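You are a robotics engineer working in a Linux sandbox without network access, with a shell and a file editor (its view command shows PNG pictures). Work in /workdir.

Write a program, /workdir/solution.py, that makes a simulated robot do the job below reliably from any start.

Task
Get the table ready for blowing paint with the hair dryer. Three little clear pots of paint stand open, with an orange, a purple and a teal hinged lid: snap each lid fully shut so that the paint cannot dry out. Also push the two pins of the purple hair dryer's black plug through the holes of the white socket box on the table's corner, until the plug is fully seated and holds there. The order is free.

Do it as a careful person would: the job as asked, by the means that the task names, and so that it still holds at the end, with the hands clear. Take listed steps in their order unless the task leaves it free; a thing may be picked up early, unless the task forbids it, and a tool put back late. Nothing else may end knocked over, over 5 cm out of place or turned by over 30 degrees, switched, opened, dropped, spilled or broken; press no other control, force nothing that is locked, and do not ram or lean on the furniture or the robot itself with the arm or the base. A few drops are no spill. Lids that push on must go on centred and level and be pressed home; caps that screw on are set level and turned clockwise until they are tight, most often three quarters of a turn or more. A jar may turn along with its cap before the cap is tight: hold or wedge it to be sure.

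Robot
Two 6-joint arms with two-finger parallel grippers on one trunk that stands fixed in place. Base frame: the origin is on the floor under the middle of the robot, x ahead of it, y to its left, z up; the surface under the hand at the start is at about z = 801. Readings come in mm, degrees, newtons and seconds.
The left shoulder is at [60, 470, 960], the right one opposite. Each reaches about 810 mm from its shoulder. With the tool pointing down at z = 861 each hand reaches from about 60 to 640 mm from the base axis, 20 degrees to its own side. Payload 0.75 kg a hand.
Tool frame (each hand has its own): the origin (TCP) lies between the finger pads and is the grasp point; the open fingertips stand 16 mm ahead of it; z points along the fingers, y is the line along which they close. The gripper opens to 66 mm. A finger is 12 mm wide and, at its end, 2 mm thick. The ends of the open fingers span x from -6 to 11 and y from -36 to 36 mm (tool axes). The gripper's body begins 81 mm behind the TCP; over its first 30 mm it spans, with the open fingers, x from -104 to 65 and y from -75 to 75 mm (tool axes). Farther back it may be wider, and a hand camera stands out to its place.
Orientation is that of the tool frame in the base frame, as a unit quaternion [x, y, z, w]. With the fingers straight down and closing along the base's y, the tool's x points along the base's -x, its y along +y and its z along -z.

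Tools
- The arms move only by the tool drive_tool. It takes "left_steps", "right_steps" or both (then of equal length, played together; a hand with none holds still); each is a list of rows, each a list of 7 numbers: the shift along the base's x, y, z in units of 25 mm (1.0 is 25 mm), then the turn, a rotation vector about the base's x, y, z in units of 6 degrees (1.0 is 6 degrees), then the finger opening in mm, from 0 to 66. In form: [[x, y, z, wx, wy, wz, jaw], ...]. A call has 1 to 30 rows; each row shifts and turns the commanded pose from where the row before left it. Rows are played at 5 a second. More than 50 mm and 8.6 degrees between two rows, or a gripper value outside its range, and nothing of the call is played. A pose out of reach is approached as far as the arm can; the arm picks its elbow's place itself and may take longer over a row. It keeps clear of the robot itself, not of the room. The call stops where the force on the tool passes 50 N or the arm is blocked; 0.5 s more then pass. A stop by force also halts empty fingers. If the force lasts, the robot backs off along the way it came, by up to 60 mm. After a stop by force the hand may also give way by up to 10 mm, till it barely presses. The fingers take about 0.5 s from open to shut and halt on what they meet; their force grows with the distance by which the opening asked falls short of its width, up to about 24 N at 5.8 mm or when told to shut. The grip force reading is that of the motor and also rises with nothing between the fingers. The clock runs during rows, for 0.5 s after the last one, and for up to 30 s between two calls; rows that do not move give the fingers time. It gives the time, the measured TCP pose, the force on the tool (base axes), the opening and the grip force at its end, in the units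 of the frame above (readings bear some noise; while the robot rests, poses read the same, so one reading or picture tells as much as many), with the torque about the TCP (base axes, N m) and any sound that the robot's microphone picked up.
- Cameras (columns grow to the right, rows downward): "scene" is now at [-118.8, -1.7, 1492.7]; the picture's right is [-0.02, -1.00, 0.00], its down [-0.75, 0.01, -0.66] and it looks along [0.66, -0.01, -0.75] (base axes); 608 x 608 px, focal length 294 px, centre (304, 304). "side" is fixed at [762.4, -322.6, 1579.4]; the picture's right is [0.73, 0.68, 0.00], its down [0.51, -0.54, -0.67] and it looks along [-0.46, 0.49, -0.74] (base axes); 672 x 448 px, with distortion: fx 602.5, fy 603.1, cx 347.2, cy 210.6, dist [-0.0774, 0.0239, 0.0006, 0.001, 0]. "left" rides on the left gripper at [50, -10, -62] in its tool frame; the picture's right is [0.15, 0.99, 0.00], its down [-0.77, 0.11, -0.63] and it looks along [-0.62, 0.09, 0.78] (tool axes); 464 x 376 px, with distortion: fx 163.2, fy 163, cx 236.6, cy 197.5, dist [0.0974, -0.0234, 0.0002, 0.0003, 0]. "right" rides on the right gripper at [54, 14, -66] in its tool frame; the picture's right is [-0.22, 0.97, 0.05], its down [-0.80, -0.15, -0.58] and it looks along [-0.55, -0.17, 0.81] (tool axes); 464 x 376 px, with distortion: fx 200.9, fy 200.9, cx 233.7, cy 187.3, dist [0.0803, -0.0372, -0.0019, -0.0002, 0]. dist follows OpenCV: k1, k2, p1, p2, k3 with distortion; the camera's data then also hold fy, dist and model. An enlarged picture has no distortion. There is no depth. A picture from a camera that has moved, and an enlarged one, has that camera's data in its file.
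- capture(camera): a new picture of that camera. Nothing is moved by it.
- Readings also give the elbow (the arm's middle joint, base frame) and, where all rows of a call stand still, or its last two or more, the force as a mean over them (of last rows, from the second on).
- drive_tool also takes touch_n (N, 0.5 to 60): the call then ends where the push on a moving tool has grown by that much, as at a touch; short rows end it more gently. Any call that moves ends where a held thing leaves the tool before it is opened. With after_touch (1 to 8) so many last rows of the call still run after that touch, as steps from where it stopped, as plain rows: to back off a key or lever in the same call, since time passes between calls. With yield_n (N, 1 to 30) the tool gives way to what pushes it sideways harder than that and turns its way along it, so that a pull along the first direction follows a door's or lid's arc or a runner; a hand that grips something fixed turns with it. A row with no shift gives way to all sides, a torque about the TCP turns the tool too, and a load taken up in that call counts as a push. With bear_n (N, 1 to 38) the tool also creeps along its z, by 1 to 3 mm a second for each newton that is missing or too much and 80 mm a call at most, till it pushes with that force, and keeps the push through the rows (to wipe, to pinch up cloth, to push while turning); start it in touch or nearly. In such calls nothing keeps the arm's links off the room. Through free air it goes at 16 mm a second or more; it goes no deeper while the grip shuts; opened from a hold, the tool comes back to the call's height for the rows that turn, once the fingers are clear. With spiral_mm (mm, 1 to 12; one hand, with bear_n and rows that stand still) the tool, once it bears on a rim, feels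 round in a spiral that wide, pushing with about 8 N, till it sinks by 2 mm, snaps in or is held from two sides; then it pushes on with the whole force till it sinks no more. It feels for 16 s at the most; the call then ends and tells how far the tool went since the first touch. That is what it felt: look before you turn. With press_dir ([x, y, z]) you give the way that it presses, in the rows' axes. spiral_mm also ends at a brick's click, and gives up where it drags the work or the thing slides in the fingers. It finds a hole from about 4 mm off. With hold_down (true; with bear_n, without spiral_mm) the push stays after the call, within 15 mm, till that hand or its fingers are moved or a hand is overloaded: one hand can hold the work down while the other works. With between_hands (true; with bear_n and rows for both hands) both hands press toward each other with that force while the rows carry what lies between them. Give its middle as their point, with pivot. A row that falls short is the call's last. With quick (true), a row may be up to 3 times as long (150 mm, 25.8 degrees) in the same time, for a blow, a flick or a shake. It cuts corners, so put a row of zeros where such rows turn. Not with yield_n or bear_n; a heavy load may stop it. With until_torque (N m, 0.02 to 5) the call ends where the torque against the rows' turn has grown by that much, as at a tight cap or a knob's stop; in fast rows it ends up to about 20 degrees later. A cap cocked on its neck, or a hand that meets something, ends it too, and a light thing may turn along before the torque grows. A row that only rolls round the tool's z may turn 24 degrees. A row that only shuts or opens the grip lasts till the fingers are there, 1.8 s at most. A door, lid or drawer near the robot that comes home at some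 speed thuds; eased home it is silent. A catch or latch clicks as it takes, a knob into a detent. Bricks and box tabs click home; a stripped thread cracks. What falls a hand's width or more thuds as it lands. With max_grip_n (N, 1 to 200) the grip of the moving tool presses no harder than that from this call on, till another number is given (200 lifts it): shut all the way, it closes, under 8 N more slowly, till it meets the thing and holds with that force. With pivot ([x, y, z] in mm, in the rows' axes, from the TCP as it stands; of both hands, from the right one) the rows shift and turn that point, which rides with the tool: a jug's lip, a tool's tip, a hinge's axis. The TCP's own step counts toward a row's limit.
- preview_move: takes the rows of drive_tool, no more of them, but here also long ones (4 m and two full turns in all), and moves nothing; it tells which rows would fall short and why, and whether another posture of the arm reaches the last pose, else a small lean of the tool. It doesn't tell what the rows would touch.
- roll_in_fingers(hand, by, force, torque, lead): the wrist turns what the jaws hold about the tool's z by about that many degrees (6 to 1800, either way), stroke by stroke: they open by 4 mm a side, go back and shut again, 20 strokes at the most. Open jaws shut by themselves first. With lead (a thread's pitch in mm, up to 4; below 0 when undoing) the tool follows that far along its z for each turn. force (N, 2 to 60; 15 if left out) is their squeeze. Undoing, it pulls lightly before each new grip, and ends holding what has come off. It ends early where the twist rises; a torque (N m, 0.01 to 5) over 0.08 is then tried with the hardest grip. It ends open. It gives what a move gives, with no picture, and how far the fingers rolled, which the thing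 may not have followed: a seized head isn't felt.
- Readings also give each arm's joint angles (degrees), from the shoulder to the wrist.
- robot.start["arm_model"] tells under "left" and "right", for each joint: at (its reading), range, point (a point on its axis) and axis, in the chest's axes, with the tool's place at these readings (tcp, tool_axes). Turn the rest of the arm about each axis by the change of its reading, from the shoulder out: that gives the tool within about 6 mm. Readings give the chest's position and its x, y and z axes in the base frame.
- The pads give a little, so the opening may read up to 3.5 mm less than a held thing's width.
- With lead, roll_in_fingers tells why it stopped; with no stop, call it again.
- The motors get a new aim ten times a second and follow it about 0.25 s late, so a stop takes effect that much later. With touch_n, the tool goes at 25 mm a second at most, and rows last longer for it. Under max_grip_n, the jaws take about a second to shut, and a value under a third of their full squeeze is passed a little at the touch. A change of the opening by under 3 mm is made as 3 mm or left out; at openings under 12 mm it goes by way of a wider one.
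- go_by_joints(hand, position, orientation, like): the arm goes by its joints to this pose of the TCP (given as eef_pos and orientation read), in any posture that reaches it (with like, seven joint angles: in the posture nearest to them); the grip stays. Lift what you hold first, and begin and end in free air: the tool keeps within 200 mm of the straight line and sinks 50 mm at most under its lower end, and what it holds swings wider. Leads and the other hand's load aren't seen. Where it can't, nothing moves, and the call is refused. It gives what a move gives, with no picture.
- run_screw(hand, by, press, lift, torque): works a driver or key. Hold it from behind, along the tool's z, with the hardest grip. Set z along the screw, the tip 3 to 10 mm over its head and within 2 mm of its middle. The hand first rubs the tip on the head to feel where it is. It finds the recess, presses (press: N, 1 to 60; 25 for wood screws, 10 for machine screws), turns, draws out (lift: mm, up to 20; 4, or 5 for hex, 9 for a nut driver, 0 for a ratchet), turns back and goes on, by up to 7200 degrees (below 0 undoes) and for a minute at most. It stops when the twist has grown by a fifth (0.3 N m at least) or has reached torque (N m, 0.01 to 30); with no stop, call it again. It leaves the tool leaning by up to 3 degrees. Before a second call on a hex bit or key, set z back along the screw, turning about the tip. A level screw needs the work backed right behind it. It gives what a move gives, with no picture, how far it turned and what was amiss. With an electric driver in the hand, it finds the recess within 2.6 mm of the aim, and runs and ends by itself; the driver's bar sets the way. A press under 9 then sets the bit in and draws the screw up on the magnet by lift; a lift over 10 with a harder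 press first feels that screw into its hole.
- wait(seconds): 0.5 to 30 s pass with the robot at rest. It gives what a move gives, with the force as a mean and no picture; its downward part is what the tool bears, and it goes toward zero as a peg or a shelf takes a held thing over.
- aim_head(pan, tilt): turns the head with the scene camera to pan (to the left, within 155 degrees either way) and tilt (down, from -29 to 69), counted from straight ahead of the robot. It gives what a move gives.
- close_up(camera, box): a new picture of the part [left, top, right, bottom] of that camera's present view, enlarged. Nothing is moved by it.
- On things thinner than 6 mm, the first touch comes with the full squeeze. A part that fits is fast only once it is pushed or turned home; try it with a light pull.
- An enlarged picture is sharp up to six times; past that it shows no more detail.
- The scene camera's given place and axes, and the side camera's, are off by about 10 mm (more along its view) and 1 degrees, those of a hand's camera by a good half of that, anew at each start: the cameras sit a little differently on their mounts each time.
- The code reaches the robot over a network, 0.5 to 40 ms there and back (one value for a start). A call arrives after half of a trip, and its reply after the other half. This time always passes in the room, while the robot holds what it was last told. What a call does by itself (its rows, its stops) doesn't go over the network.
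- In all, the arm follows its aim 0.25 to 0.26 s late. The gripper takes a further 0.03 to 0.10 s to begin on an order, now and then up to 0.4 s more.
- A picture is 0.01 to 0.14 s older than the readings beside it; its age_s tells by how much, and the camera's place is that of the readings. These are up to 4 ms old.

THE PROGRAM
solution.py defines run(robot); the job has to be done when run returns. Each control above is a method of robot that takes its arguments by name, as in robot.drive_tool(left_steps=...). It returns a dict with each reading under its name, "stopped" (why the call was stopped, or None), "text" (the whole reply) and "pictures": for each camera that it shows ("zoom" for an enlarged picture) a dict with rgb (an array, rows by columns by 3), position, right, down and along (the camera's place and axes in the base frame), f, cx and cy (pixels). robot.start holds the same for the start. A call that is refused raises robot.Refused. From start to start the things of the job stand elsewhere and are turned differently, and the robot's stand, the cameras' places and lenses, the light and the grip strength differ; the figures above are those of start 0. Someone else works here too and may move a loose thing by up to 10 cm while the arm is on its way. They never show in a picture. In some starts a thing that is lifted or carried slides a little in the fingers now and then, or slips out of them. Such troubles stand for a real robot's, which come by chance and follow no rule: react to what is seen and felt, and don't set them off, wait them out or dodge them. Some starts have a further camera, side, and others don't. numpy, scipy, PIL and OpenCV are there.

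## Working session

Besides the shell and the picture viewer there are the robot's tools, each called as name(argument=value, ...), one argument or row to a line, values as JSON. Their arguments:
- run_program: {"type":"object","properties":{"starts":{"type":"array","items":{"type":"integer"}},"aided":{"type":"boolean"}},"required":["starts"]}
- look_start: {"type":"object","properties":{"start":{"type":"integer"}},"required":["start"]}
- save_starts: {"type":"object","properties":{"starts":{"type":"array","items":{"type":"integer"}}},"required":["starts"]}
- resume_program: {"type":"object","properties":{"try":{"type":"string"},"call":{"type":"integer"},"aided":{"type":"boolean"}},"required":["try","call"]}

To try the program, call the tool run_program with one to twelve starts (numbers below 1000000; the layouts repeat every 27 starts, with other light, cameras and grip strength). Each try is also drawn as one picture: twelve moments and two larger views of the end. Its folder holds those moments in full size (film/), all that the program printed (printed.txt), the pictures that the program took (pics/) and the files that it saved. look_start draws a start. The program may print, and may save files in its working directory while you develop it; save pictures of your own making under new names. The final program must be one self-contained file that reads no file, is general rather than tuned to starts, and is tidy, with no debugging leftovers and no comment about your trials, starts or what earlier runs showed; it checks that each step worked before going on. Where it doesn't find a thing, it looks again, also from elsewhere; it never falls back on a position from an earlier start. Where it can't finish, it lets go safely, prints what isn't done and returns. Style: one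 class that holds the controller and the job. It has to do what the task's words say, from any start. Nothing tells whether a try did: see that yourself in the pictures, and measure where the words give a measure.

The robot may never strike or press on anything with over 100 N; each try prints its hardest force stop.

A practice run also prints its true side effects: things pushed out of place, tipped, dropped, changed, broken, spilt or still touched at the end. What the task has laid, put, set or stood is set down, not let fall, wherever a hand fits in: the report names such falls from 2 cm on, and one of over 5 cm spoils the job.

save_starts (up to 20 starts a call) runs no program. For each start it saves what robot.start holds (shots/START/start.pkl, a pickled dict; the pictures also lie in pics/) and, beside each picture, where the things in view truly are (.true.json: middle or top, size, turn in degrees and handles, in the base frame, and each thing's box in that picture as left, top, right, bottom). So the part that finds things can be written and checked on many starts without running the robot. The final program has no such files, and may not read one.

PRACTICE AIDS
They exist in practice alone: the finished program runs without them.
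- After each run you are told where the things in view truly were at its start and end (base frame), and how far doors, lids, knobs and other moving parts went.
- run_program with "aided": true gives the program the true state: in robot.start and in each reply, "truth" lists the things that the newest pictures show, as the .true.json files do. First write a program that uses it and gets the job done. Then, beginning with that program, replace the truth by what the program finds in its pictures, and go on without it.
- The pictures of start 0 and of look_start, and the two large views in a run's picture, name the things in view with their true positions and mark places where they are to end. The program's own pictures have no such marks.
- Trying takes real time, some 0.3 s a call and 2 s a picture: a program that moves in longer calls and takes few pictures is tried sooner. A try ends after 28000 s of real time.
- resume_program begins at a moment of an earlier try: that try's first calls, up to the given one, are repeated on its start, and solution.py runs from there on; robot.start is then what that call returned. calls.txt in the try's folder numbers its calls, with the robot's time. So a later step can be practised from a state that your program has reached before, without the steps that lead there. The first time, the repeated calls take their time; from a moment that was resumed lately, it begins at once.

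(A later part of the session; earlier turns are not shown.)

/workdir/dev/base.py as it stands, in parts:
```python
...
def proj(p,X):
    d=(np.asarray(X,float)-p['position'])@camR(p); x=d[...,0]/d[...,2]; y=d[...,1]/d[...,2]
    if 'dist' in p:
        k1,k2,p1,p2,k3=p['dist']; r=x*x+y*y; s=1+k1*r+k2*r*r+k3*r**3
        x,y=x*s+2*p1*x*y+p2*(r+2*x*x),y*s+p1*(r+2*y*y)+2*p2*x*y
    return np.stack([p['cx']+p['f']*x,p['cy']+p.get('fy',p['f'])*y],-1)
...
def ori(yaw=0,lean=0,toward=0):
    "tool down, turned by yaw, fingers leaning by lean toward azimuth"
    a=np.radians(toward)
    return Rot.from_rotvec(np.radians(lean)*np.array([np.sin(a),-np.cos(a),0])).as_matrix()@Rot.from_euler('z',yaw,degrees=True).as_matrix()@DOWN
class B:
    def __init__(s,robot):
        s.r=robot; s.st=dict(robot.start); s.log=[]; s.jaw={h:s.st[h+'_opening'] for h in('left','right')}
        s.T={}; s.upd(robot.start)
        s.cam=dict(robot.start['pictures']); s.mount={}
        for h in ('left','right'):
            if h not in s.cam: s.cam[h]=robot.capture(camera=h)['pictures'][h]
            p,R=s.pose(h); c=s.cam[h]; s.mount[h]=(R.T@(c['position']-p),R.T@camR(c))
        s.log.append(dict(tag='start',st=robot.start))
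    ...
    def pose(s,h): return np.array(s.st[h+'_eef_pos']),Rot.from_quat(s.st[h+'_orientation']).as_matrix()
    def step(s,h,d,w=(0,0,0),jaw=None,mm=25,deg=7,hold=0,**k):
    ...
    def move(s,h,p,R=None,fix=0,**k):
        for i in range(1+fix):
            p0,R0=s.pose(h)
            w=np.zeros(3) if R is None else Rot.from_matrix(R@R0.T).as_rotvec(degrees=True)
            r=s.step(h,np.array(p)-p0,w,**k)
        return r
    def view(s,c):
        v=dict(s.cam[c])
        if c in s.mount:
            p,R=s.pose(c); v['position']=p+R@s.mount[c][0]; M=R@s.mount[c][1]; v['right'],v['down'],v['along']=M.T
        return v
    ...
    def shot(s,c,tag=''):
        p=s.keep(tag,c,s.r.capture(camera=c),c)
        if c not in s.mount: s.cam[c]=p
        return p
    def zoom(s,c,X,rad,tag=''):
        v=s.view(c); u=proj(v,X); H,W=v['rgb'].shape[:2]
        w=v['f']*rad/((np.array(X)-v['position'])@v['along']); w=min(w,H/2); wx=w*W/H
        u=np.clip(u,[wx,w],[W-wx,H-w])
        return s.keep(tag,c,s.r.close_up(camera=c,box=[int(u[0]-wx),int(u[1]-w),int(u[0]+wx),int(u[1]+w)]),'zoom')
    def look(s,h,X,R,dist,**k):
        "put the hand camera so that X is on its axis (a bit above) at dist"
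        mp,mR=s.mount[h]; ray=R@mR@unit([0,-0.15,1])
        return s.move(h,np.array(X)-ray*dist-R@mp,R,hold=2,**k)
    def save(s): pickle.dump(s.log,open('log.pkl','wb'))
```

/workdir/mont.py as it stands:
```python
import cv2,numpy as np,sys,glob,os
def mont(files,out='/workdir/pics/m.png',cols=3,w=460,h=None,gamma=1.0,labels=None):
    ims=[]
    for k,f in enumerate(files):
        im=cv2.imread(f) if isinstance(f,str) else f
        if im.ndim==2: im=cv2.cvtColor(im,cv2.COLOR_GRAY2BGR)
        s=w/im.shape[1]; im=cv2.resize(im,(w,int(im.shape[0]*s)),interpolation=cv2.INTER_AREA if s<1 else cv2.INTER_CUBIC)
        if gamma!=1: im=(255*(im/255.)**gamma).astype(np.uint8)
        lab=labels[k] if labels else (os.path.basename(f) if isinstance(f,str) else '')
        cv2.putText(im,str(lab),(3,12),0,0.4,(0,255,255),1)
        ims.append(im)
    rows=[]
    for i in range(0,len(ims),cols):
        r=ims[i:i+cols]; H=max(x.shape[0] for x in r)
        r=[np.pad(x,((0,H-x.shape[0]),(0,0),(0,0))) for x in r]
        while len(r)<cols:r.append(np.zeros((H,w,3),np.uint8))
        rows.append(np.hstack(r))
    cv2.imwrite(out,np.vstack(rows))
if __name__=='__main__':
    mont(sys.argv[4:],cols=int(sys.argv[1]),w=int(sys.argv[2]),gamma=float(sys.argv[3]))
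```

run_program(
  starts=[0,5],
  aided=true,
)

```text
start 0: the program ran to its end; ended at 43 s after 44 calls; force stops 0; side effects: none; picture: runs/005_start0/film.png
truly, at the start (base frame, mm): orange pot lid middle [407.0, 120.0, 870.0], turned to 100.0 degrees (shut 0.0, open 130.0); purple pot lid middle [471.0, 275.0, 870.0], turned to 100.0 degrees (shut 0.0, open 130.0); teal pot lid middle [366.0, 228.0, 869.0], turned to 108.6 degrees (shut 0.0, open 130.0); hair dryer plug middle [459.0, -65.0, 822.0], turned 103.0 degrees; table socket middle [379.0, -171.0, 835.0], turned 96.0 degrees; timer dial middle [344.0, 104.0, 849.0], turned to 0.0 degrees (shut 0.0, open 355.0); kitchen timer middle [344.0, 104.0, 818.0], turned 132.0 degrees; bottle cap middle [358.0, 508.0, 949.0], turned 51.0 degrees; teal-lidded pot middle [392.0, 255.0, 821.0], turned 135.0 degrees; orange-lidded pot middle [437.0, 134.0, 821.0], turned 115.0 degrees; red paint bottle middle [358.0, 508.0, 877.0], turned 51.0 degrees; purple-lidded pot middle [504.0, 273.0, 821.0], turned 86.0 degrees; bottle cap middle [336.0, 597.0, 949.0], turned 128.0 degrees; hair dryer middle [610.0, 84.0, 824.0], turned 104.0 degrees; yellow paint bottle middle [336.0, 597.0, 877.0], turned 128.0 degrees; bottle cap middle [374.0, 667.0, 949.0], turned 74.0 degrees
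truly, at the end (base frame, mm): orange pot lid middle [407.0, 120.0, 870.0], turned to 100.0 degrees (shut 0.0, open 130.0); purple pot lid middle [471.0, 275.0, 870.0], turned to 100.0 degrees (shut 0.0, open 130.0); teal pot lid middle [366.0, 228.0, 869.0], turned to 108.6 degrees (shut 0.0, open 130.0); hair dryer plug middle [459.0, -65.0, 822.0], turned 103.0 degrees; table socket middle [379.0, -171.0, 835.0], turned 96.0 degrees; bottle cap middle [358.0, 508.0, 949.0], turned 51.0 degrees; bottle cap middle [336.0, 597.0, 949.0], turned 128.0 degrees; bottle cap middle [374.0, 667.0, 949.0], turned 74.0 degrees; red paint bottle middle [358.0, 508.0, 877.0], turned 51.0 degrees; yellow paint bottle middle [336.0, 597.0, 877.0], turned 128.0 degrees; blue paint bottle middle [374.0, 667.0, 877.0], turned 74.0 degrees; bottle cap middle [287.0, 772.0, 949.0], turned 92.0 degrees; green paint bottle middle [287.0, 772.0, 877.0], turned 92.0 degrees; bottle cap middle [330.0, 855.0, 949.0], turned 92.0 degrees; teal-lidded pot middle [392.0, 255.0, 821.0], turned 135.0 degrees; black paint bottle middle [330.0, 855.0, 877.0], turned 92.0 degrees
truly, parts that move: orange pot lid turns from 0 (shut) to 130 (open) degrees: 100 at the start, 100 to 100 on the way, 100 at the end; purple pot lid turns from 0 (shut) to 130 (open) degrees: 100 at the start, 100 to 100 on the way, 100 at the end; teal pot lid turns from 0 (shut) to 130 (open) degrees: 108.6 at the start, 108.6 to 108.6 on the way, 108.6 at the end; timer dial turns from 0 (shut) to 355 (open) degrees: 0 at the start, 0 to 0 on the way, 0 at the end; hair dryer switch slides from 0 (shut) to 16 (open) mm: -0 at the start, -0 to -0 on the way, -0 at the end
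[323.9, -148.6, 999.0] [50.5, 12.4, 0.0, 85.5, 0.3, 83.2, 50.4] [11.75, 15.44, 4.0]
[359.2, -161.8, 946.8] [45.7, 14.9, 0.0, 92.3, 0.4, 70.6, 45.5] [1.3, 2.57, 6.22]
[356.9, -170.2, 931.0] [45.2, 15.9, 0.0, 93.9, 0.1, 70.2, 15.3] [0.47, 1.59, 5.15]
[350.5, -191.0, 943.7] [43.8, 12.7, 0.0, 96.1, 0.1, 72.8, -16.4] [11.77, 13.23, -1.49]
[364.8, -194.7, 942.1] [41.7, 13.0, 0.0, 96.0, 0.9, 70.6, -48.7] [-10.68, -8.24, -0.4]
[385.9, -192.0, 929.8] [40.3, 17.3, 0.0, 92.0, 0.4, 70.9, -94.6] [-9.49, -7.8, -0.25]
[396.4, -184.1, 930.9] [40.1, 19.6, 0.0, 88.2, 0.5, 72.4, -130.3] [-13.87, -10.86, -3.17]
[339.1, -226.5, 934.2] [41.9, -3.4, 0.0, 121.1, -2.2, 43.9, -46.6] [11.94, 8.85, 0.08]
[304.5, -207.6, 929.6] [51.1, -9.1, 0.0, 131.8, -15.0, 29.8, 32.8] [9.95, 10.55, -0.76]
[317.7, -133.6, 944.6] [62.1, 17.2, 0.0, 91.8, -21.4, 75.5, 67.9] [-6.4, -13.96, -2.53]
[370.4, -186.1, 961.3] [33.1, 15.3, 0.0, 91.2, 20.6, 77.1, 28.1] [-12.68, -7.96, -4.16]
[373.9, -151.6, 930.5] [45.6, 20.8, 0.0, 86.5, -0.3, 73.1, 90.3] [-11.77, -12.66, -3.51]
[388.5, -148.4, 931.9] [44.7, 23.2, 0.0, 82.4, -0.8, 75.1, 134.6] [-13.29, -12.43, -3.25]
[397.9, -114.3, 945.2] [45.4, 46.7, 0.0, 41.3, 2.8, 112.0, 91.9] [-19.76, -20.87, -5.57]
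[357.4, -159.6, 920.4] [46.1, 19.3, 0.0, 90.9, 0.3, 71.8, 45.6] [12.44, 14.58, -0.14]
[327.2, -148.3, 999.6] [50.1, 12.3, 0.0, 85.6, 0.4, 82.5, 50.4] [0.46, -0.8, -8.42]

start 5: the program crashed; ended at 0 s after 1 calls; force stops 0; side effects: none; picture: runs/005_start5/film.png
truly, at the start (base frame, mm): orange pot lid middle [445.0, 124.0, 865.0], turned to 89.9 degrees (shut 0.0, open 130.0); purple pot lid middle [574.0, 165.0, 863.0], turned to 107.4 degrees (shut 0.0, open 130.0); teal pot lid middle [397.0, 228.0, 865.0], turned to 96.4 degrees (shut 0.0, open 130.0); hair dryer plug middle [484.0, -182.0, 817.0], turned -135.0 degrees; table socket middle [380.0, -270.0, 829.0], turned 91.0 degrees; timer dial middle [381.0, 82.0, 843.0], turned to 0.0 degrees (shut 0.0, open 355.0); bottle cap middle [375.0, 380.0, 944.0], turned 128.0 degrees; kitchen timer middle [381.0, 82.0, 812.0], turned 149.0 degrees; hair dryer middle [632.0, -34.0, 819.0], turned 99.0 degrees; orange-lidded pot middle [473.0, 121.0, 815.0], turned 84.0 degrees; red paint bottle middle [375.0, 380.0, 872.0], turned 128.0 degrees; teal-lidded pot middle [413.0, 201.0, 815.0], turned 32.0 degrees; hair dryer cord middle [587.0, -159.0, 800.0]; hair dryer switch middle [658.0, -85.0, 844.0], slid to -0.0 (shut 0.0, open 16.0); bottle cap middle [356.0, 517.0, 944.0], turned 130.0 degrees; bottle cap middle [436.0, 545.0, 944.0], turned 106.0 degrees
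truly, at the end (base frame, mm): orange pot lid middle [445.0, 124.0, 865.0], turned to 89.9 degrees (shut 0.0, open 130.0); purple pot lid middle [574.0, 165.0, 863.0], turned to 107.4 degrees (shut 0.0, open 130.0); teal pot lid middle [397.0, 228.0, 865.0], turned to 96.4 degrees (shut 0.0, open 130.0); hair dryer plug middle [484.0, -182.0, 817.0], turned -135.0 degrees; table socket middle [380.0, -270.0, 829.0], turned 91.0 degrees; timer dial middle [381.0, 82.0, 843.0], turned to 0.0 degrees (shut 0.0, open 355.0); bottle cap middle [375.0, 380.0, 944.0], turned 128.0 degrees; kitchen timer middle [381.0, 82.0, 812.0], turned 149.0 degrees; hair dryer middle [632.0, -34.0, 819.0], turned 99.0 degrees; orange-lidded pot middle [473.0, 121.0, 815.0], turned 84.0 degrees; red paint bottle middle [375.0, 380.0, 872.0], turned 128.0 degrees; teal-lidded pot middle [413.0, 201.0, 815.0], turned 32.0 degrees; hair dryer cord middle [587.0, -159.0, 800.0]; hair dryer switch middle [658.0, -85.0, 844.0], slid to -0.0 (shut 0.0, open 16.0); bottle cap middle [356.0, 517.0, 944.0], turned 130.0 degrees; bottle cap middle [436.0, 545.0, 944.0], turned 106.0 degrees
truly, parts that move: orange pot lid turns from 0 (shut) to 130 (open) degrees: 89.9 at the start, 89.9 to 89.9 on the way, 89.9 at the end; purple pot lid turns from 0 (shut) to 130 (open) degrees: 107.4 at the start, 107.4 to 107.4 on the way, 107.4 at the end; teal pot lid turns from 0 (shut) to 130 (open) degrees: 96.4 at the start, 96.4 to 96.4 on the way, 96.4 at the end; timer dial turns from 0 (shut) to 355 (open) degrees: 0 at the start, 0 to 0 on the way, 0 at the end; hair dryer switch slides from 0 (shut) to 16 (open) mm: -0 at the start, -0 to -0 on the way, -0 at the end
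Traceback (most recent call last):
  File "solution.py", line 74, in run
    b.look('right',S,ori(yaw,lean,tw),d)
    ~~~~~~^^^^^^^^^^^^^^^^^^^^^^^^^^^^^^
  File "solution.py", line 67, in look
    return s.move(h,np.array(X)-ray*dist-R@mp,R,hold=2,**k)
           ~~~~~~^^^^^^^^^^^^^^^^^^^^^^^^^^^^^^^^^^^^^^^^^^
  File "solution.py", line 44, in move
    r=s.step(h,np.array(p)-p0,w,**k)
  File "solution.py", line 37, in step
    r=s.upd(s.r.drive_tool(**{h+'_steps':[[float(x) for x in q] for q in rows[:30]]},**k)); rows=rows[30:]
            ~~~~~~~~~~~~~~^^^^^^^^^^^^^^^^^^^^^^^^^^^^^^^^^^^^^^^^^^^^^^^^^^^^^^^^^^^^^^^
Refused: 66.1 is not a number from 0 to 66
```

```bash
cd /workdir; sed -i "s/s.jaw={h:s.st\[h+'_opening'\] for/s.jaw={h:float(np.clip(s.st[h+'_opening'],0,66)) for/" dev/base.py; ls runs/005_start0; cd runs/005_start0/pics; python3 /workdir/mont.py 6 260 1 0*_zoom.png
```

```text
calls.txt
film
film.png
log.pkl
pics
printed.txt
solution.py
```

View /workdir/pics/m.png

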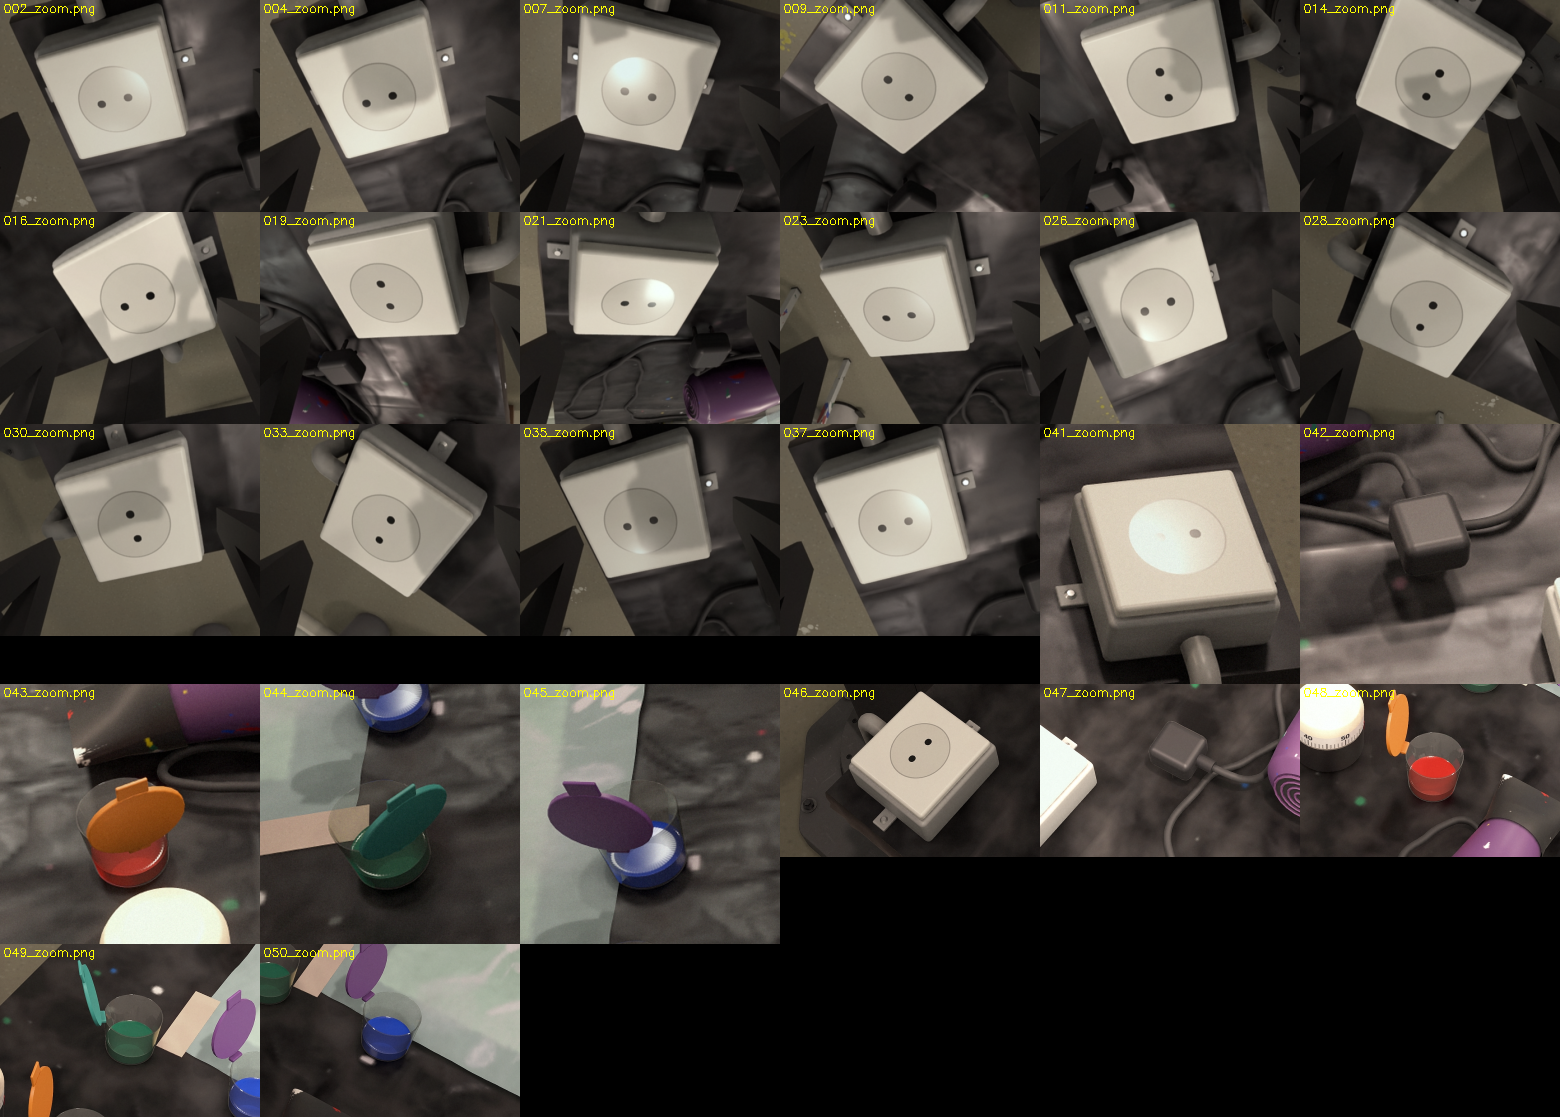

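```bash
cd /workdir; cat > dev/a1.py <<'E'
import sys; sys.path[:0]=['/workdir','/workdir/dev']
from base import *; from mont import mont
L=pickle.load(open('/workdir/runs/005_start0/log.pkl','rb'))
def rect(p,C,yaw,half,res):
    a=np.radians(yaw); ex=np.array([np.cos(a),np.sin(a),0]); ey=np.array([-np.sin(a),np.cos(a),0])
    g=np.arange(-half,half,res); X=np.array(C)+g[None,:,None]*ex-g[:,None,None]*ey
    u=proj(p,X).astype(np.float32)-0.5
    im=cv2.remap(p['rgb'][...,::-1],u[...,0],u[...,1],cv2.INTER_CUBIC)
    im=(255*(im/255.)**0.7).astype(np.uint8)
    for k in range(0,len(g),int(round(10/res))):
        im[k,::4]=(0,255,0); im[::4,k]=(0,255,0)
    return im
ims=[]
for e in L[1:]:
    if e['cam']=='side' and e['tag']=='table socket': ims.append(rect(e['pic'],[379,-171,846],96,70,0.2))
    if e['cam']=='side' and e['tag']=='hair dryer plug': ims.append(rect(e['pic'],[459,-65,843],103,70,0.2))
mont(ims,cols=2,w=700)
E
python3 dev/a1.py
```

```text
(no output)
```

View /workdir/pics/m.png

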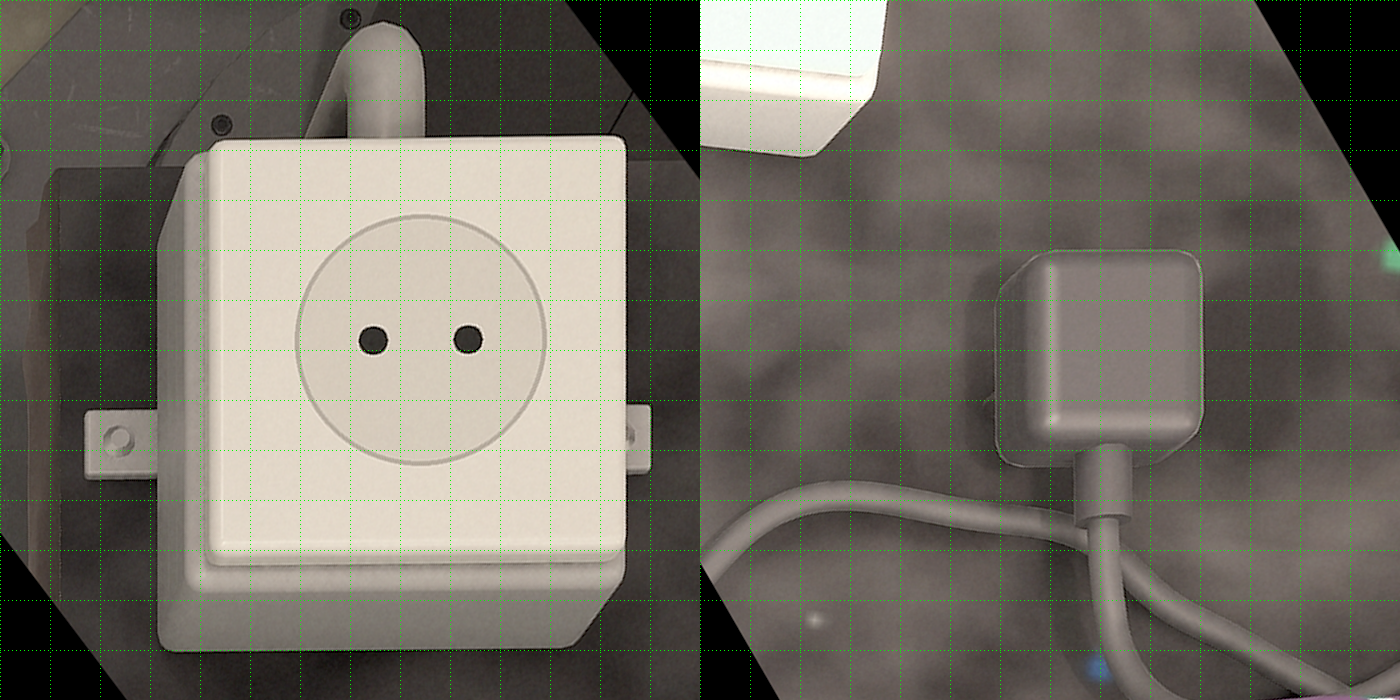

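```bash
cd /workdir; cat > dev/vis.py <<'E'
import numpy as np, cv2
from scipy.spatial.transform import Rotation as Rot
from scipy.optimize import least_squares

def unit(v):
    v = np.asarray(v, float)
    return v / np.maximum(np.linalg.norm(v, axis=-1, keepdims=True), 1e-12)

def frame(p=(0, 0, 0), R=None):
    T = np.eye(4); T[:3, 3] = p
    if R is not None: T[:3, :3] = R
    return T

def turn(w): return Rot.from_rotvec(w, degrees=True).as_matrix()
def turn_of(R): return Rot.from_matrix(R).as_rotvec(degrees=True)
def apply(T, X): return np.asarray(X, float) @ T[:3, :3].T + T[:3, 3]
def nudge(T, q): return T @ frame(q[:3], turn(q[3:6]))
inv = np.linalg.inv

class View:
    def __init__(s, pic, T=None):
        s.rgb = pic['rgb']; s.f = pic['f']; s.c = np.array([pic['cx'], pic['cy']]) - 0.5
        s.T = frame(pic['position'], Rot.from_matrix(np.array([pic['right'], pic['down'], pic['along']]).T).as_matrix()) if T is None else T
        s._soft = {}
    @property
    def eye(s): return s.T[:3, 3]
    def project(s, X):
        d = (np.asarray(X, float) - s.eye) @ s.T[:3, :3]
        return s.c + s.f * d[..., :2] / np.maximum(d[..., 2:], 1.0)
    def ray(s, uv):
        uv = (np.asarray(uv, float) - s.c) / s.f
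        return unit(np.concatenate([uv, np.ones_like(uv[..., :1])], -1) @ s.T[:3, :3].T)
    def on_level(s, uv, z):
        d = s.ray(uv)
        return s.eye + d * (z - s.eye[2]) / d[..., 2:]
    def scale(s, X): return s.f / ((np.asarray(X, float) - s.eye) @ s.T[:3, 2])
    def inside(s, uv, m=2):
        h, w = s.rgb.shape[:2]
        return (uv[..., 0] > m) & (uv[..., 1] > m) & (uv[..., 0] < w - 1 - m) & (uv[..., 1] < h - 1 - m)
    def soft(s, sig=1.0):
        if sig not in s._soft: s._soft[sig] = np.log(cv2.GaussianBlur(s.rgb.astype(np.float32), (0, 0), sig) + 12)
        return s._soft[sig]

def sample(img, uv):
    sh = uv.shape[:-1]; m = uv.reshape(sh[0], -1, 2).astype(np.float32)
    return cv2.remap(img, m, None, cv2.INTER_LINEAR, borderMode=cv2.BORDER_REPLICATE).reshape(sh + img.shape[2:])

ANY, RISE, FALL, LINE = 0, 1, 2, 3
def find_edges(view, uv, n, kind, reach, keep=4):
    s = np.arange(-reach - 3, reach + 4.0); t = n[:, ::-1] * [1, -1]
    P = uv[:, None, None] + s[None, :, None, None] * n[:, None, None] + np.array([-3, -1.5, 0, 1.5, 3])[None, None, :, None] * t[:, None, None]
    I = sample(view.soft(), P).mean(2); G = I.mean(-1)
    d = (I[:, 3:-1] - I[:, 1:-3]) / 2; g = d.mean(-1)
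    r = np.choose(kind[:, None], [np.sqrt((d ** 2).mean(-1)), g, -g, (G[:, 4:] + G[:, :-4]) / 2 - G[:, 2:-2]])
    a, b, c = r[:, :-2], r[:, 1:-1], r[:, 2:]
    peak = np.where((b > a) & (b >= c) & view.inside(P[:, 3:-3, 2]), np.maximum(b, 0), 0)
    off = s[3:-3] + 0.5 * (a - c) / np.minimum(a + c - 2 * b, -1e-9)
    best = np.argsort(-peak, 1)[:, :keep]
    w = np.take_along_axis(peak, best, 1)
    return np.where(w > 0, np.take_along_axis(off, best, 1), 0), w ** 2 / (w ** 2 + 0.015 ** 2)

def fit_edges(views, outline, q, sigma, reaches=(24, 12, 6, 4), q0=None):
    """outline(q, view) -> points, outward normals (3D), kind, weight"""
    q = np.array(q, float); q0 = q.copy() if q0 is None else np.array(q0, float); P = np.diag(1 / np.array(sigma, float) ** 2)
    for reach in reaches:
        Js, Os, Ws, Vs = [], [], [], []
        for v in views:
            uv, n, kind, vis = outline(q, v)
            vis = vis * v.inside(uv)
            o, w = find_edges(v, uv, n, kind, int(reach))
            Js.append(np.stack([((outline(q + 0.02 * e, v)[0] - uv) * n).sum(1) / 0.02 for e in np.eye(len(q))], 1))
            Os.append(o); Ws.append(w); Vs.append(vis)
        J, O, W, V = map(np.concatenate, (Js, Os, Ws, Vs))
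        dq = np.zeros(len(q))
        for sg in np.geomspace(reach / 2, max(reach / 6, 0.8), 8):
            e = O - (J @ dq)[:, None]; p = W * np.exp(-0.5 * (e / sg) ** 2)
            tot = p.sum(1); w = V * tot / (tot + 0.15); res = (p * e).sum(1) / (tot + 1e-12)
            H = (J.T * w) @ J / (2 * sg) ** 2 + P
            dq += np.linalg.solve(H, (J.T * w) @ res / (2 * sg) ** 2 - P @ (q + dq - q0))
        q += dq
    return q, (V * p.max(1)).sum() / max(V.sum(), 1), inv(H)

def contour(view, X, tangent):
    uv = view.project(X); t = unit(view.project(X + 0.1 * tangent) - uv)
    return uv, t[:, ::-1] * [-1, 1]

def circle(c, r, n):
    a = np.linspace(0, 2 * np.pi, n, endpoint=False); z = 0 * a
    return np.array(c) + r * np.stack([np.cos(a), np.sin(a), z], 1), np.stack([-np.sin(a), np.cos(a), z], 1)

def draw(view, uv, vis=None, im=None, col=(0, 255, 0), gamma=0.6):
    if im is None: im = (255 * (view.rgb[..., ::-1] / 255.) ** gamma).astype(np.uint8).copy()
    for i, p in enumerate(uv):
        if (vis is None or vis[i] > 0) and np.abs(p).max() < 5000: cv2.circle(im, (int(p[0] * 16), int(p[1] * 16)), 16, col, -1, cv2.LINE_AA, 4)
    return im
E
cat > dev/a2.py <<'E'
import sys,pickle; sys.path[:0]=['/workdir','/workdir/dev']
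from vis import *; from mont import mont
np.set_printoptions(precision=2,suppress=True,linewidth=200)
def sock_outline(T,v,ring=24.8,half=42,hole=2.9,rr=2.):
    parts=[circle([0,0,0],ring,60)+(LINE,),circle([9.5,0,0],hole,16)+(RISE,),circle([-9.5,0,0],hole,16)+(RISE,)]
    eye=apply(inv(T),v.eye); vis=[np.ones(92)]
    for k in range(4):
        R=turn([0,0,90*k]); o,t=R[:,0],R[:,1]
        c=o*(half-rr)-[0,0,rr]; d=c-eye; nn=unit(np.cross(d,t)); nn*=np.sign(nn@o)
        parts.append((c+rr*nn+np.linspace(-36,36,20)[:,None]*t,np.tile(t,(20,1)),FALL)); vis.append(np.full(20,float(nn[2]>0.35)))
    X=np.concatenate([p[0] for p in parts]); Tn=np.concatenate([p[1] for p in parts]); kind=np.concatenate([[p[2]]*len(p[0]) for p in parts])
    return *contour(v,apply(T,X),Tn@T[:3,:3].T),kind,np.concatenate(vis)
def holes(v,z):
    g=v.soft().mean(-1); bh=cv2.morphologyEx(g,cv2.MORPH_CLOSE,np.ones((31,31)))
    m=((bh-g>0.2)&(bh>np.log(90))).astype(np.uint8); n,l,st,c=cv2.connectedComponentsWithStats(m)
    P=[v.on_level(c[i],z) for i in range(1,n) if 50<st[i,4]<600 and st[i,4]>0.6*st[i,2]*st[i,3]]
    return min([(abs(np.linalg.norm(a-b)-19),tuple((a+b)/2)) for i,a in enumerate(P) for b in P[:i]])[1]
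def campose(run,free=False):
    L=pickle.load(open(f'/workdir/runs/{run}/log.pkl','rb')); out=[]; ims=[]
    for e in L[1:]:
        if e['tag']!='sock': continue
        t=e['T']['table socket']; S=frame(np.array(t['centre'])+[0,0,11],turn([0,0,t['yaw']]))
        v=View(e['pic'])
        try: T0=frame(holes(v,S[2,3]),S[:3,:3])
        except ValueError: continue
        f=lambda q,v:sock_outline(nudge(T0,q),v,*q[6:])
        q,sc,C=fit_edges([v],f,[0]*6+[24.8,42,2.9],[5,5,10,4,4,4]+[0.5 if free else 1e-3]*3,(24,16,8,4,3))
        ims.append(draw(v,*f(q,v)[::3]))
        Tc=S@inv(nudge(T0,q))@v.T
        tool=frame(e['st']['right_eef_pos'],Rot.from_quat(e['st']['right_orientation']).as_matrix())
        E=Tc@inv(v.T)
        print('%.2f'%sc,q[6:],'sd',np.sqrt(np.diag(C))[2:6],'dtcp',apply(E,tool[:3,3])-tool[:3,3],'rot',turn_of(E[:3,:3]))
        out.append((e['st'],v.T,Tc,sc,S))
    mont(ims[:8],cols=4,w=380)
    return L[0]['st'],out
if __name__=='__main__': campose(sys.argv[1],True)
E
python3 dev/a2.py 005_start0
```

```text
0.90 [24.77 41.77  2.65] sd [2.13 0.53 0.65 0.37] dtcp [-1.91  4.45 10.43] rot [ 1.84 -0.73  2.21]
0.97 [24.78 41.83  2.5 ] sd [1.66 0.53 0.65 0.37] dtcp [-1.84  4.12 10.69] rot [ 1.65 -1.09  2.01]
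0.81 [24.84 41.84  2.7 ] sd [1.82 0.94 1.14 0.9 ] dtcp [-1.56  8.19 10.09] rot [ 0.46 -0.93  1.12]
0.98 [24.77 41.83  2.55] sd [1.68 0.53 0.58 0.38] dtcp [-2.3   6.78 10.63] rot [ 1.75 -0.72  1.92]
0.98 [24.74 41.85  2.47] sd [1.66 0.6  0.53 0.36] dtcp [-2.87  5.85 10.71] rot [ 2.02 -0.47  2.06]
0.98 [24.79 41.86  2.43] sd [1.55 0.61 0.53 0.36] dtcp [-3.54  4.7  10.5 ] rot [1.88 0.02 2.15]
0.98 [24.79 41.86  2.38] sd [1.53 0.54 0.61 0.38] dtcp [-4.32  4.2  10.92] rot [ 1.32 -0.07  1.99]
0.97 [24.69 41.54  2.46] sd [1.51 0.39 0.37 0.44] dtcp [-4.81  2.86 11.61] rot [ 1.62 -0.85  2.07]
0.83 [24.7  41.45  2.5 ] sd [1.24 0.3  0.36 0.47] dtcp [-3.94  0.53 10.4 ] rot [ 1.65 -1.05  1.83]
0.95 [24.78 41.66  2.51] sd [1.46 0.35 0.41 0.46] dtcp [-6.75  7.16  8.36] rot [0.86 0.46 2.25]
0.92 [24.82 41.83  2.64] sd [2.23 1.49 1.81 0.8 ] dtcp [ 3.09  1.26 10.91] rot [ 1.69 -1.87  1.49]
0.97 [24.78 41.77  2.43] sd [1.57 0.61 0.54 0.38] dtcp [-0.46  3.71 10.13] rot [ 0.97 -0.18  1.66]
0.97 [24.82 41.74  2.42] sd [1.57 0.61 0.52 0.38] dtcp [-1.83  2.17 10.41] rot [ 1.1  -0.12  1.89]
0.97 [24.81 41.76  2.36] sd [2.11 0.66 0.73 0.71] dtcp [0.79 5.03 7.07] rot [ 1.65 -0.08  2.2 ]
0.94 [24.82 41.75  2.59] sd [1.46 0.49 0.58 0.39] dtcp [-0.61  5.04 10.71] rot [ 1.62 -0.61  1.85]
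0.89 [24.78 41.78  2.65] sd [2.13 0.54 0.66 0.37] dtcp [-2.11  4.16 10.26] rot [ 1.85 -0.78  2.2 ]
```

View /workdir/pics/m.png

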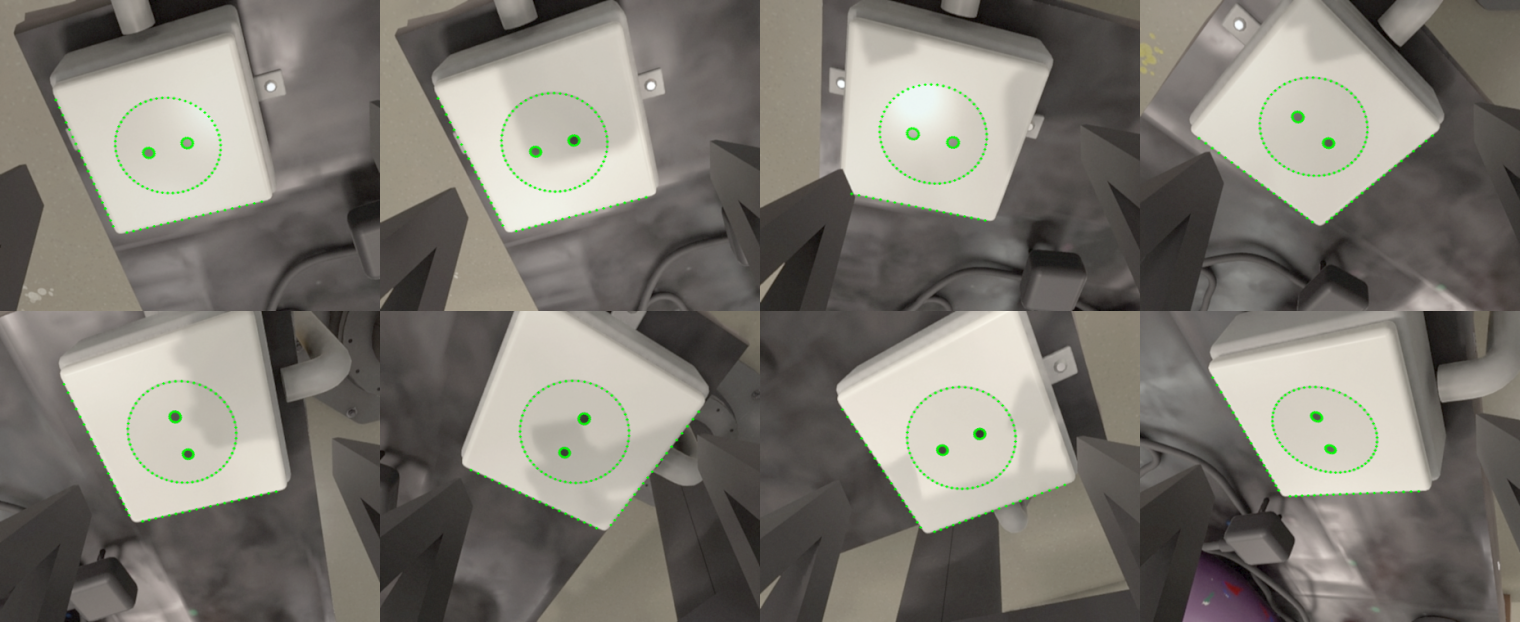

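```bash
cd /workdir; cat > dev/a3.py <<'E'
import sys,pickle,io,contextlib; sys.path[:0]=['/workdir','/workdir/dev']
from a2 import *
def fk(m,chest,q):
    T=np.eye(4)
    for a,p,q0,qq in zip(m['axis'],m['point'],m['at'],q):
        if not any(a): continue
        R=turn(unit(a)*(qq-q0)); T=T@frame(np.array(p)-R@p,R)
    return chest@T@frame(m['tcp'],Rot.from_matrix(np.array(m['tool_axes']).T).as_matrix())
def tool(st,h='right'): return frame(st[h+'_eef_pos'],Rot.from_quat(st[h+'_orientation']).as_matrix())
def diff(A,B): return np.r_[A[:3,3]-B[:3,3],turn_of(A[:3,:3]@B[:3,:3].T)]
if __name__=='__main__':
  for run in sys.argv[1:]:
    with contextlib.redirect_stdout(io.StringIO()): st0,D=campose(run)
    m=st0['arm_model']['right']; chest=frame(st0['chest position'],np.array(st0['chest axes']).T)
    print('fk vs read',np.abs([diff(fk(m,chest,d[0]['right_joint angles']),tool(d[0])) for d in D]).max(0))
    def res(x,full=False):
        r=[]
        for st,Tv,Tc,sc,S in D:
            q=np.array(st['right_joint angles']); dq=np.insert(x[:6],2,0)
            Tt=fk(m,chest,q+dq)@inv(fk(m,chest,q))@tool(st)
            M=nudge(inv(tool(st))@Tv,x[6:12])
            W=S@frame([0,0,x[13]],turn([0,0,x[12]]))@inv(S)
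            r.append(diff(W@Tc@inv(M),Tt))
        if full: return np.array(r)
        return np.r_[(np.array(r)/[1,1,1,.4,.4,.4]).ravel(),x/([2]*6+[5]*3+[.7]*3+[.3,.3])]
    s=least_squares(res,np.zeros(14),loss='soft_l1'); print(s.x); print(np.sqrt(np.diag(inv(s.jac.T@s.jac)))); r=res(s.x,True); print(r if len(sys.argv)==2 else np.median(np.abs(r),0))
E
python3 dev/a3.py 005_start0
```

```text
fk vs read [0.5  0.53 0.75 0.11 0.1  0.09]
[ 0.29 -0.59  0.69  0.89 -1.34 -1.57  0.37  5.84 -7.35 -0.62  0.12 -0.1  -0.19 -0.  ]
[0.07 0.15 0.19 0.13 0.26 0.75 0.79 0.85 1.13 0.13 0.41 0.56 0.3  0.3 ]
[[-0.75  0.19  0.4   0.25 -0.1   0.1 ]
 [-0.4  -0.28 -0.    0.23 -0.21  0.08]
 [-0.07  2.06 -1.13 -1.   -0.41 -0.66]
 [-0.16  0.61  0.43 -0.16 -0.1  -0.01]
 [ 0.18  0.14  0.44 -0.04  0.02  0.15]
 [ 0.42 -0.33 -0.13 -0.06  0.18  0.27]
 [-0.46 -0.02  0.22 -0.29 -0.23  0.01]
 [ 0.05 -0.65  1.79  0.12 -0.11  0.19]
 [ 1.41 -1.    0.75  0.77  0.07  0.17]
 [-1.67  1.32 -0.39 -0.13  0.27 -0.12]
 [-0.07 -0.96  0.    0.09 -0.75  0.18]
 [ 0.53 -0.14 -0.46 -0.08  0.35 -0.33]
 [ 0.46 -1.   -0.4   0.14  0.23 -0.16]
 [-0.86 -1.56 -3.12 -0.14  0.13 -0.15]
 [ 0.19  0.1   0.02  0.01  0.07 -0.08]
 [-0.85  0.03  0.13  0.27 -0.11  0.09]]
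```

```bash
cd /workdir; cat > dev/e2.py <<'E'
def lean_for(h,X,yaw):
    sh=np.array([60,470 if h=='left' else -470,960.]); d=np.array(X)-sh; az=np.degrees(np.arctan2(d[1],d[0]))
    for lean in range(0,60,3):
        R=ori(yaw,lean,az)
        if np.linalg.norm(X-200*R[:,2]-sh)<575: break
    return R
def run(robot):
    b=B(robot)
    try:
        b.move('right',[400,-490,1100],ori(0,50,0),hold=2)
        b.move('left',b.pose('left')[0]*[1,1,0]+[0,0,1120])
        b.move('left',[400,520,1130],ori(0,50,0),hold=2)
        for h in ('right','left'):
            for jaw in (66,30):
                b.step(h,[0,0,0],jaw=jaw,hold=2)
                p,R=b.pose(h); b.zoom(h,p+R[:,2]*8,42,'fing')
        b.shot('scene','full')
        v=b.view('scene')
        b.zoom('scene',[460,60,820],480,'wide')
        for X in ([370,-210,830],[370,-10,830],[560,-210,830],[560,10,830]): b.zoom('scene',X,125,'tile')
        b.zoom('scene',[470,190,850],200,'pots')
        t=b.T['hair dryer plug']; P=np.array(t['centre'])+[0,0,10]
        b.move('right',[350,-300,1030],ori(0),jaw=66)
        for yaw,d in [(0,200),(60,170),(110,130)]:
            b.look('right',P,lean_for('right',P+[0,0,60],yaw),d); b.zoom('right',P,60,'plug')
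        S=np.array(b.T['table socket']['centre'])+[0,0,11]
        for yaw,lean,tw,d in [(150,0,0,170),(60,25,40,200),(0,0,0,170)]:
            b.look('right',S,ori(yaw,lean,tw),d); b.zoom('right',S,70,'sock')
        b.move('right',[350,-400,1030],ori(0))
        b.move('left',[350,200,1100],ori(0))
        for c in ('teal','orange','purple'):
            t=b.T[c+' pot lid']; X=np.array(t['pivot'])+[0,0,15]
            for yaw,d in ([(20,200),(-80,200)] if c!='orange' else [(-80,200),(20,200)]):
                b.look('left',X,lean_for('left',X+[0,0,120],yaw),d); b.zoom('left',X,75,c)
    finally: b.save()
E
cat dev/base.py dev/e2.py > solution.py
```

```text
(no output)
```

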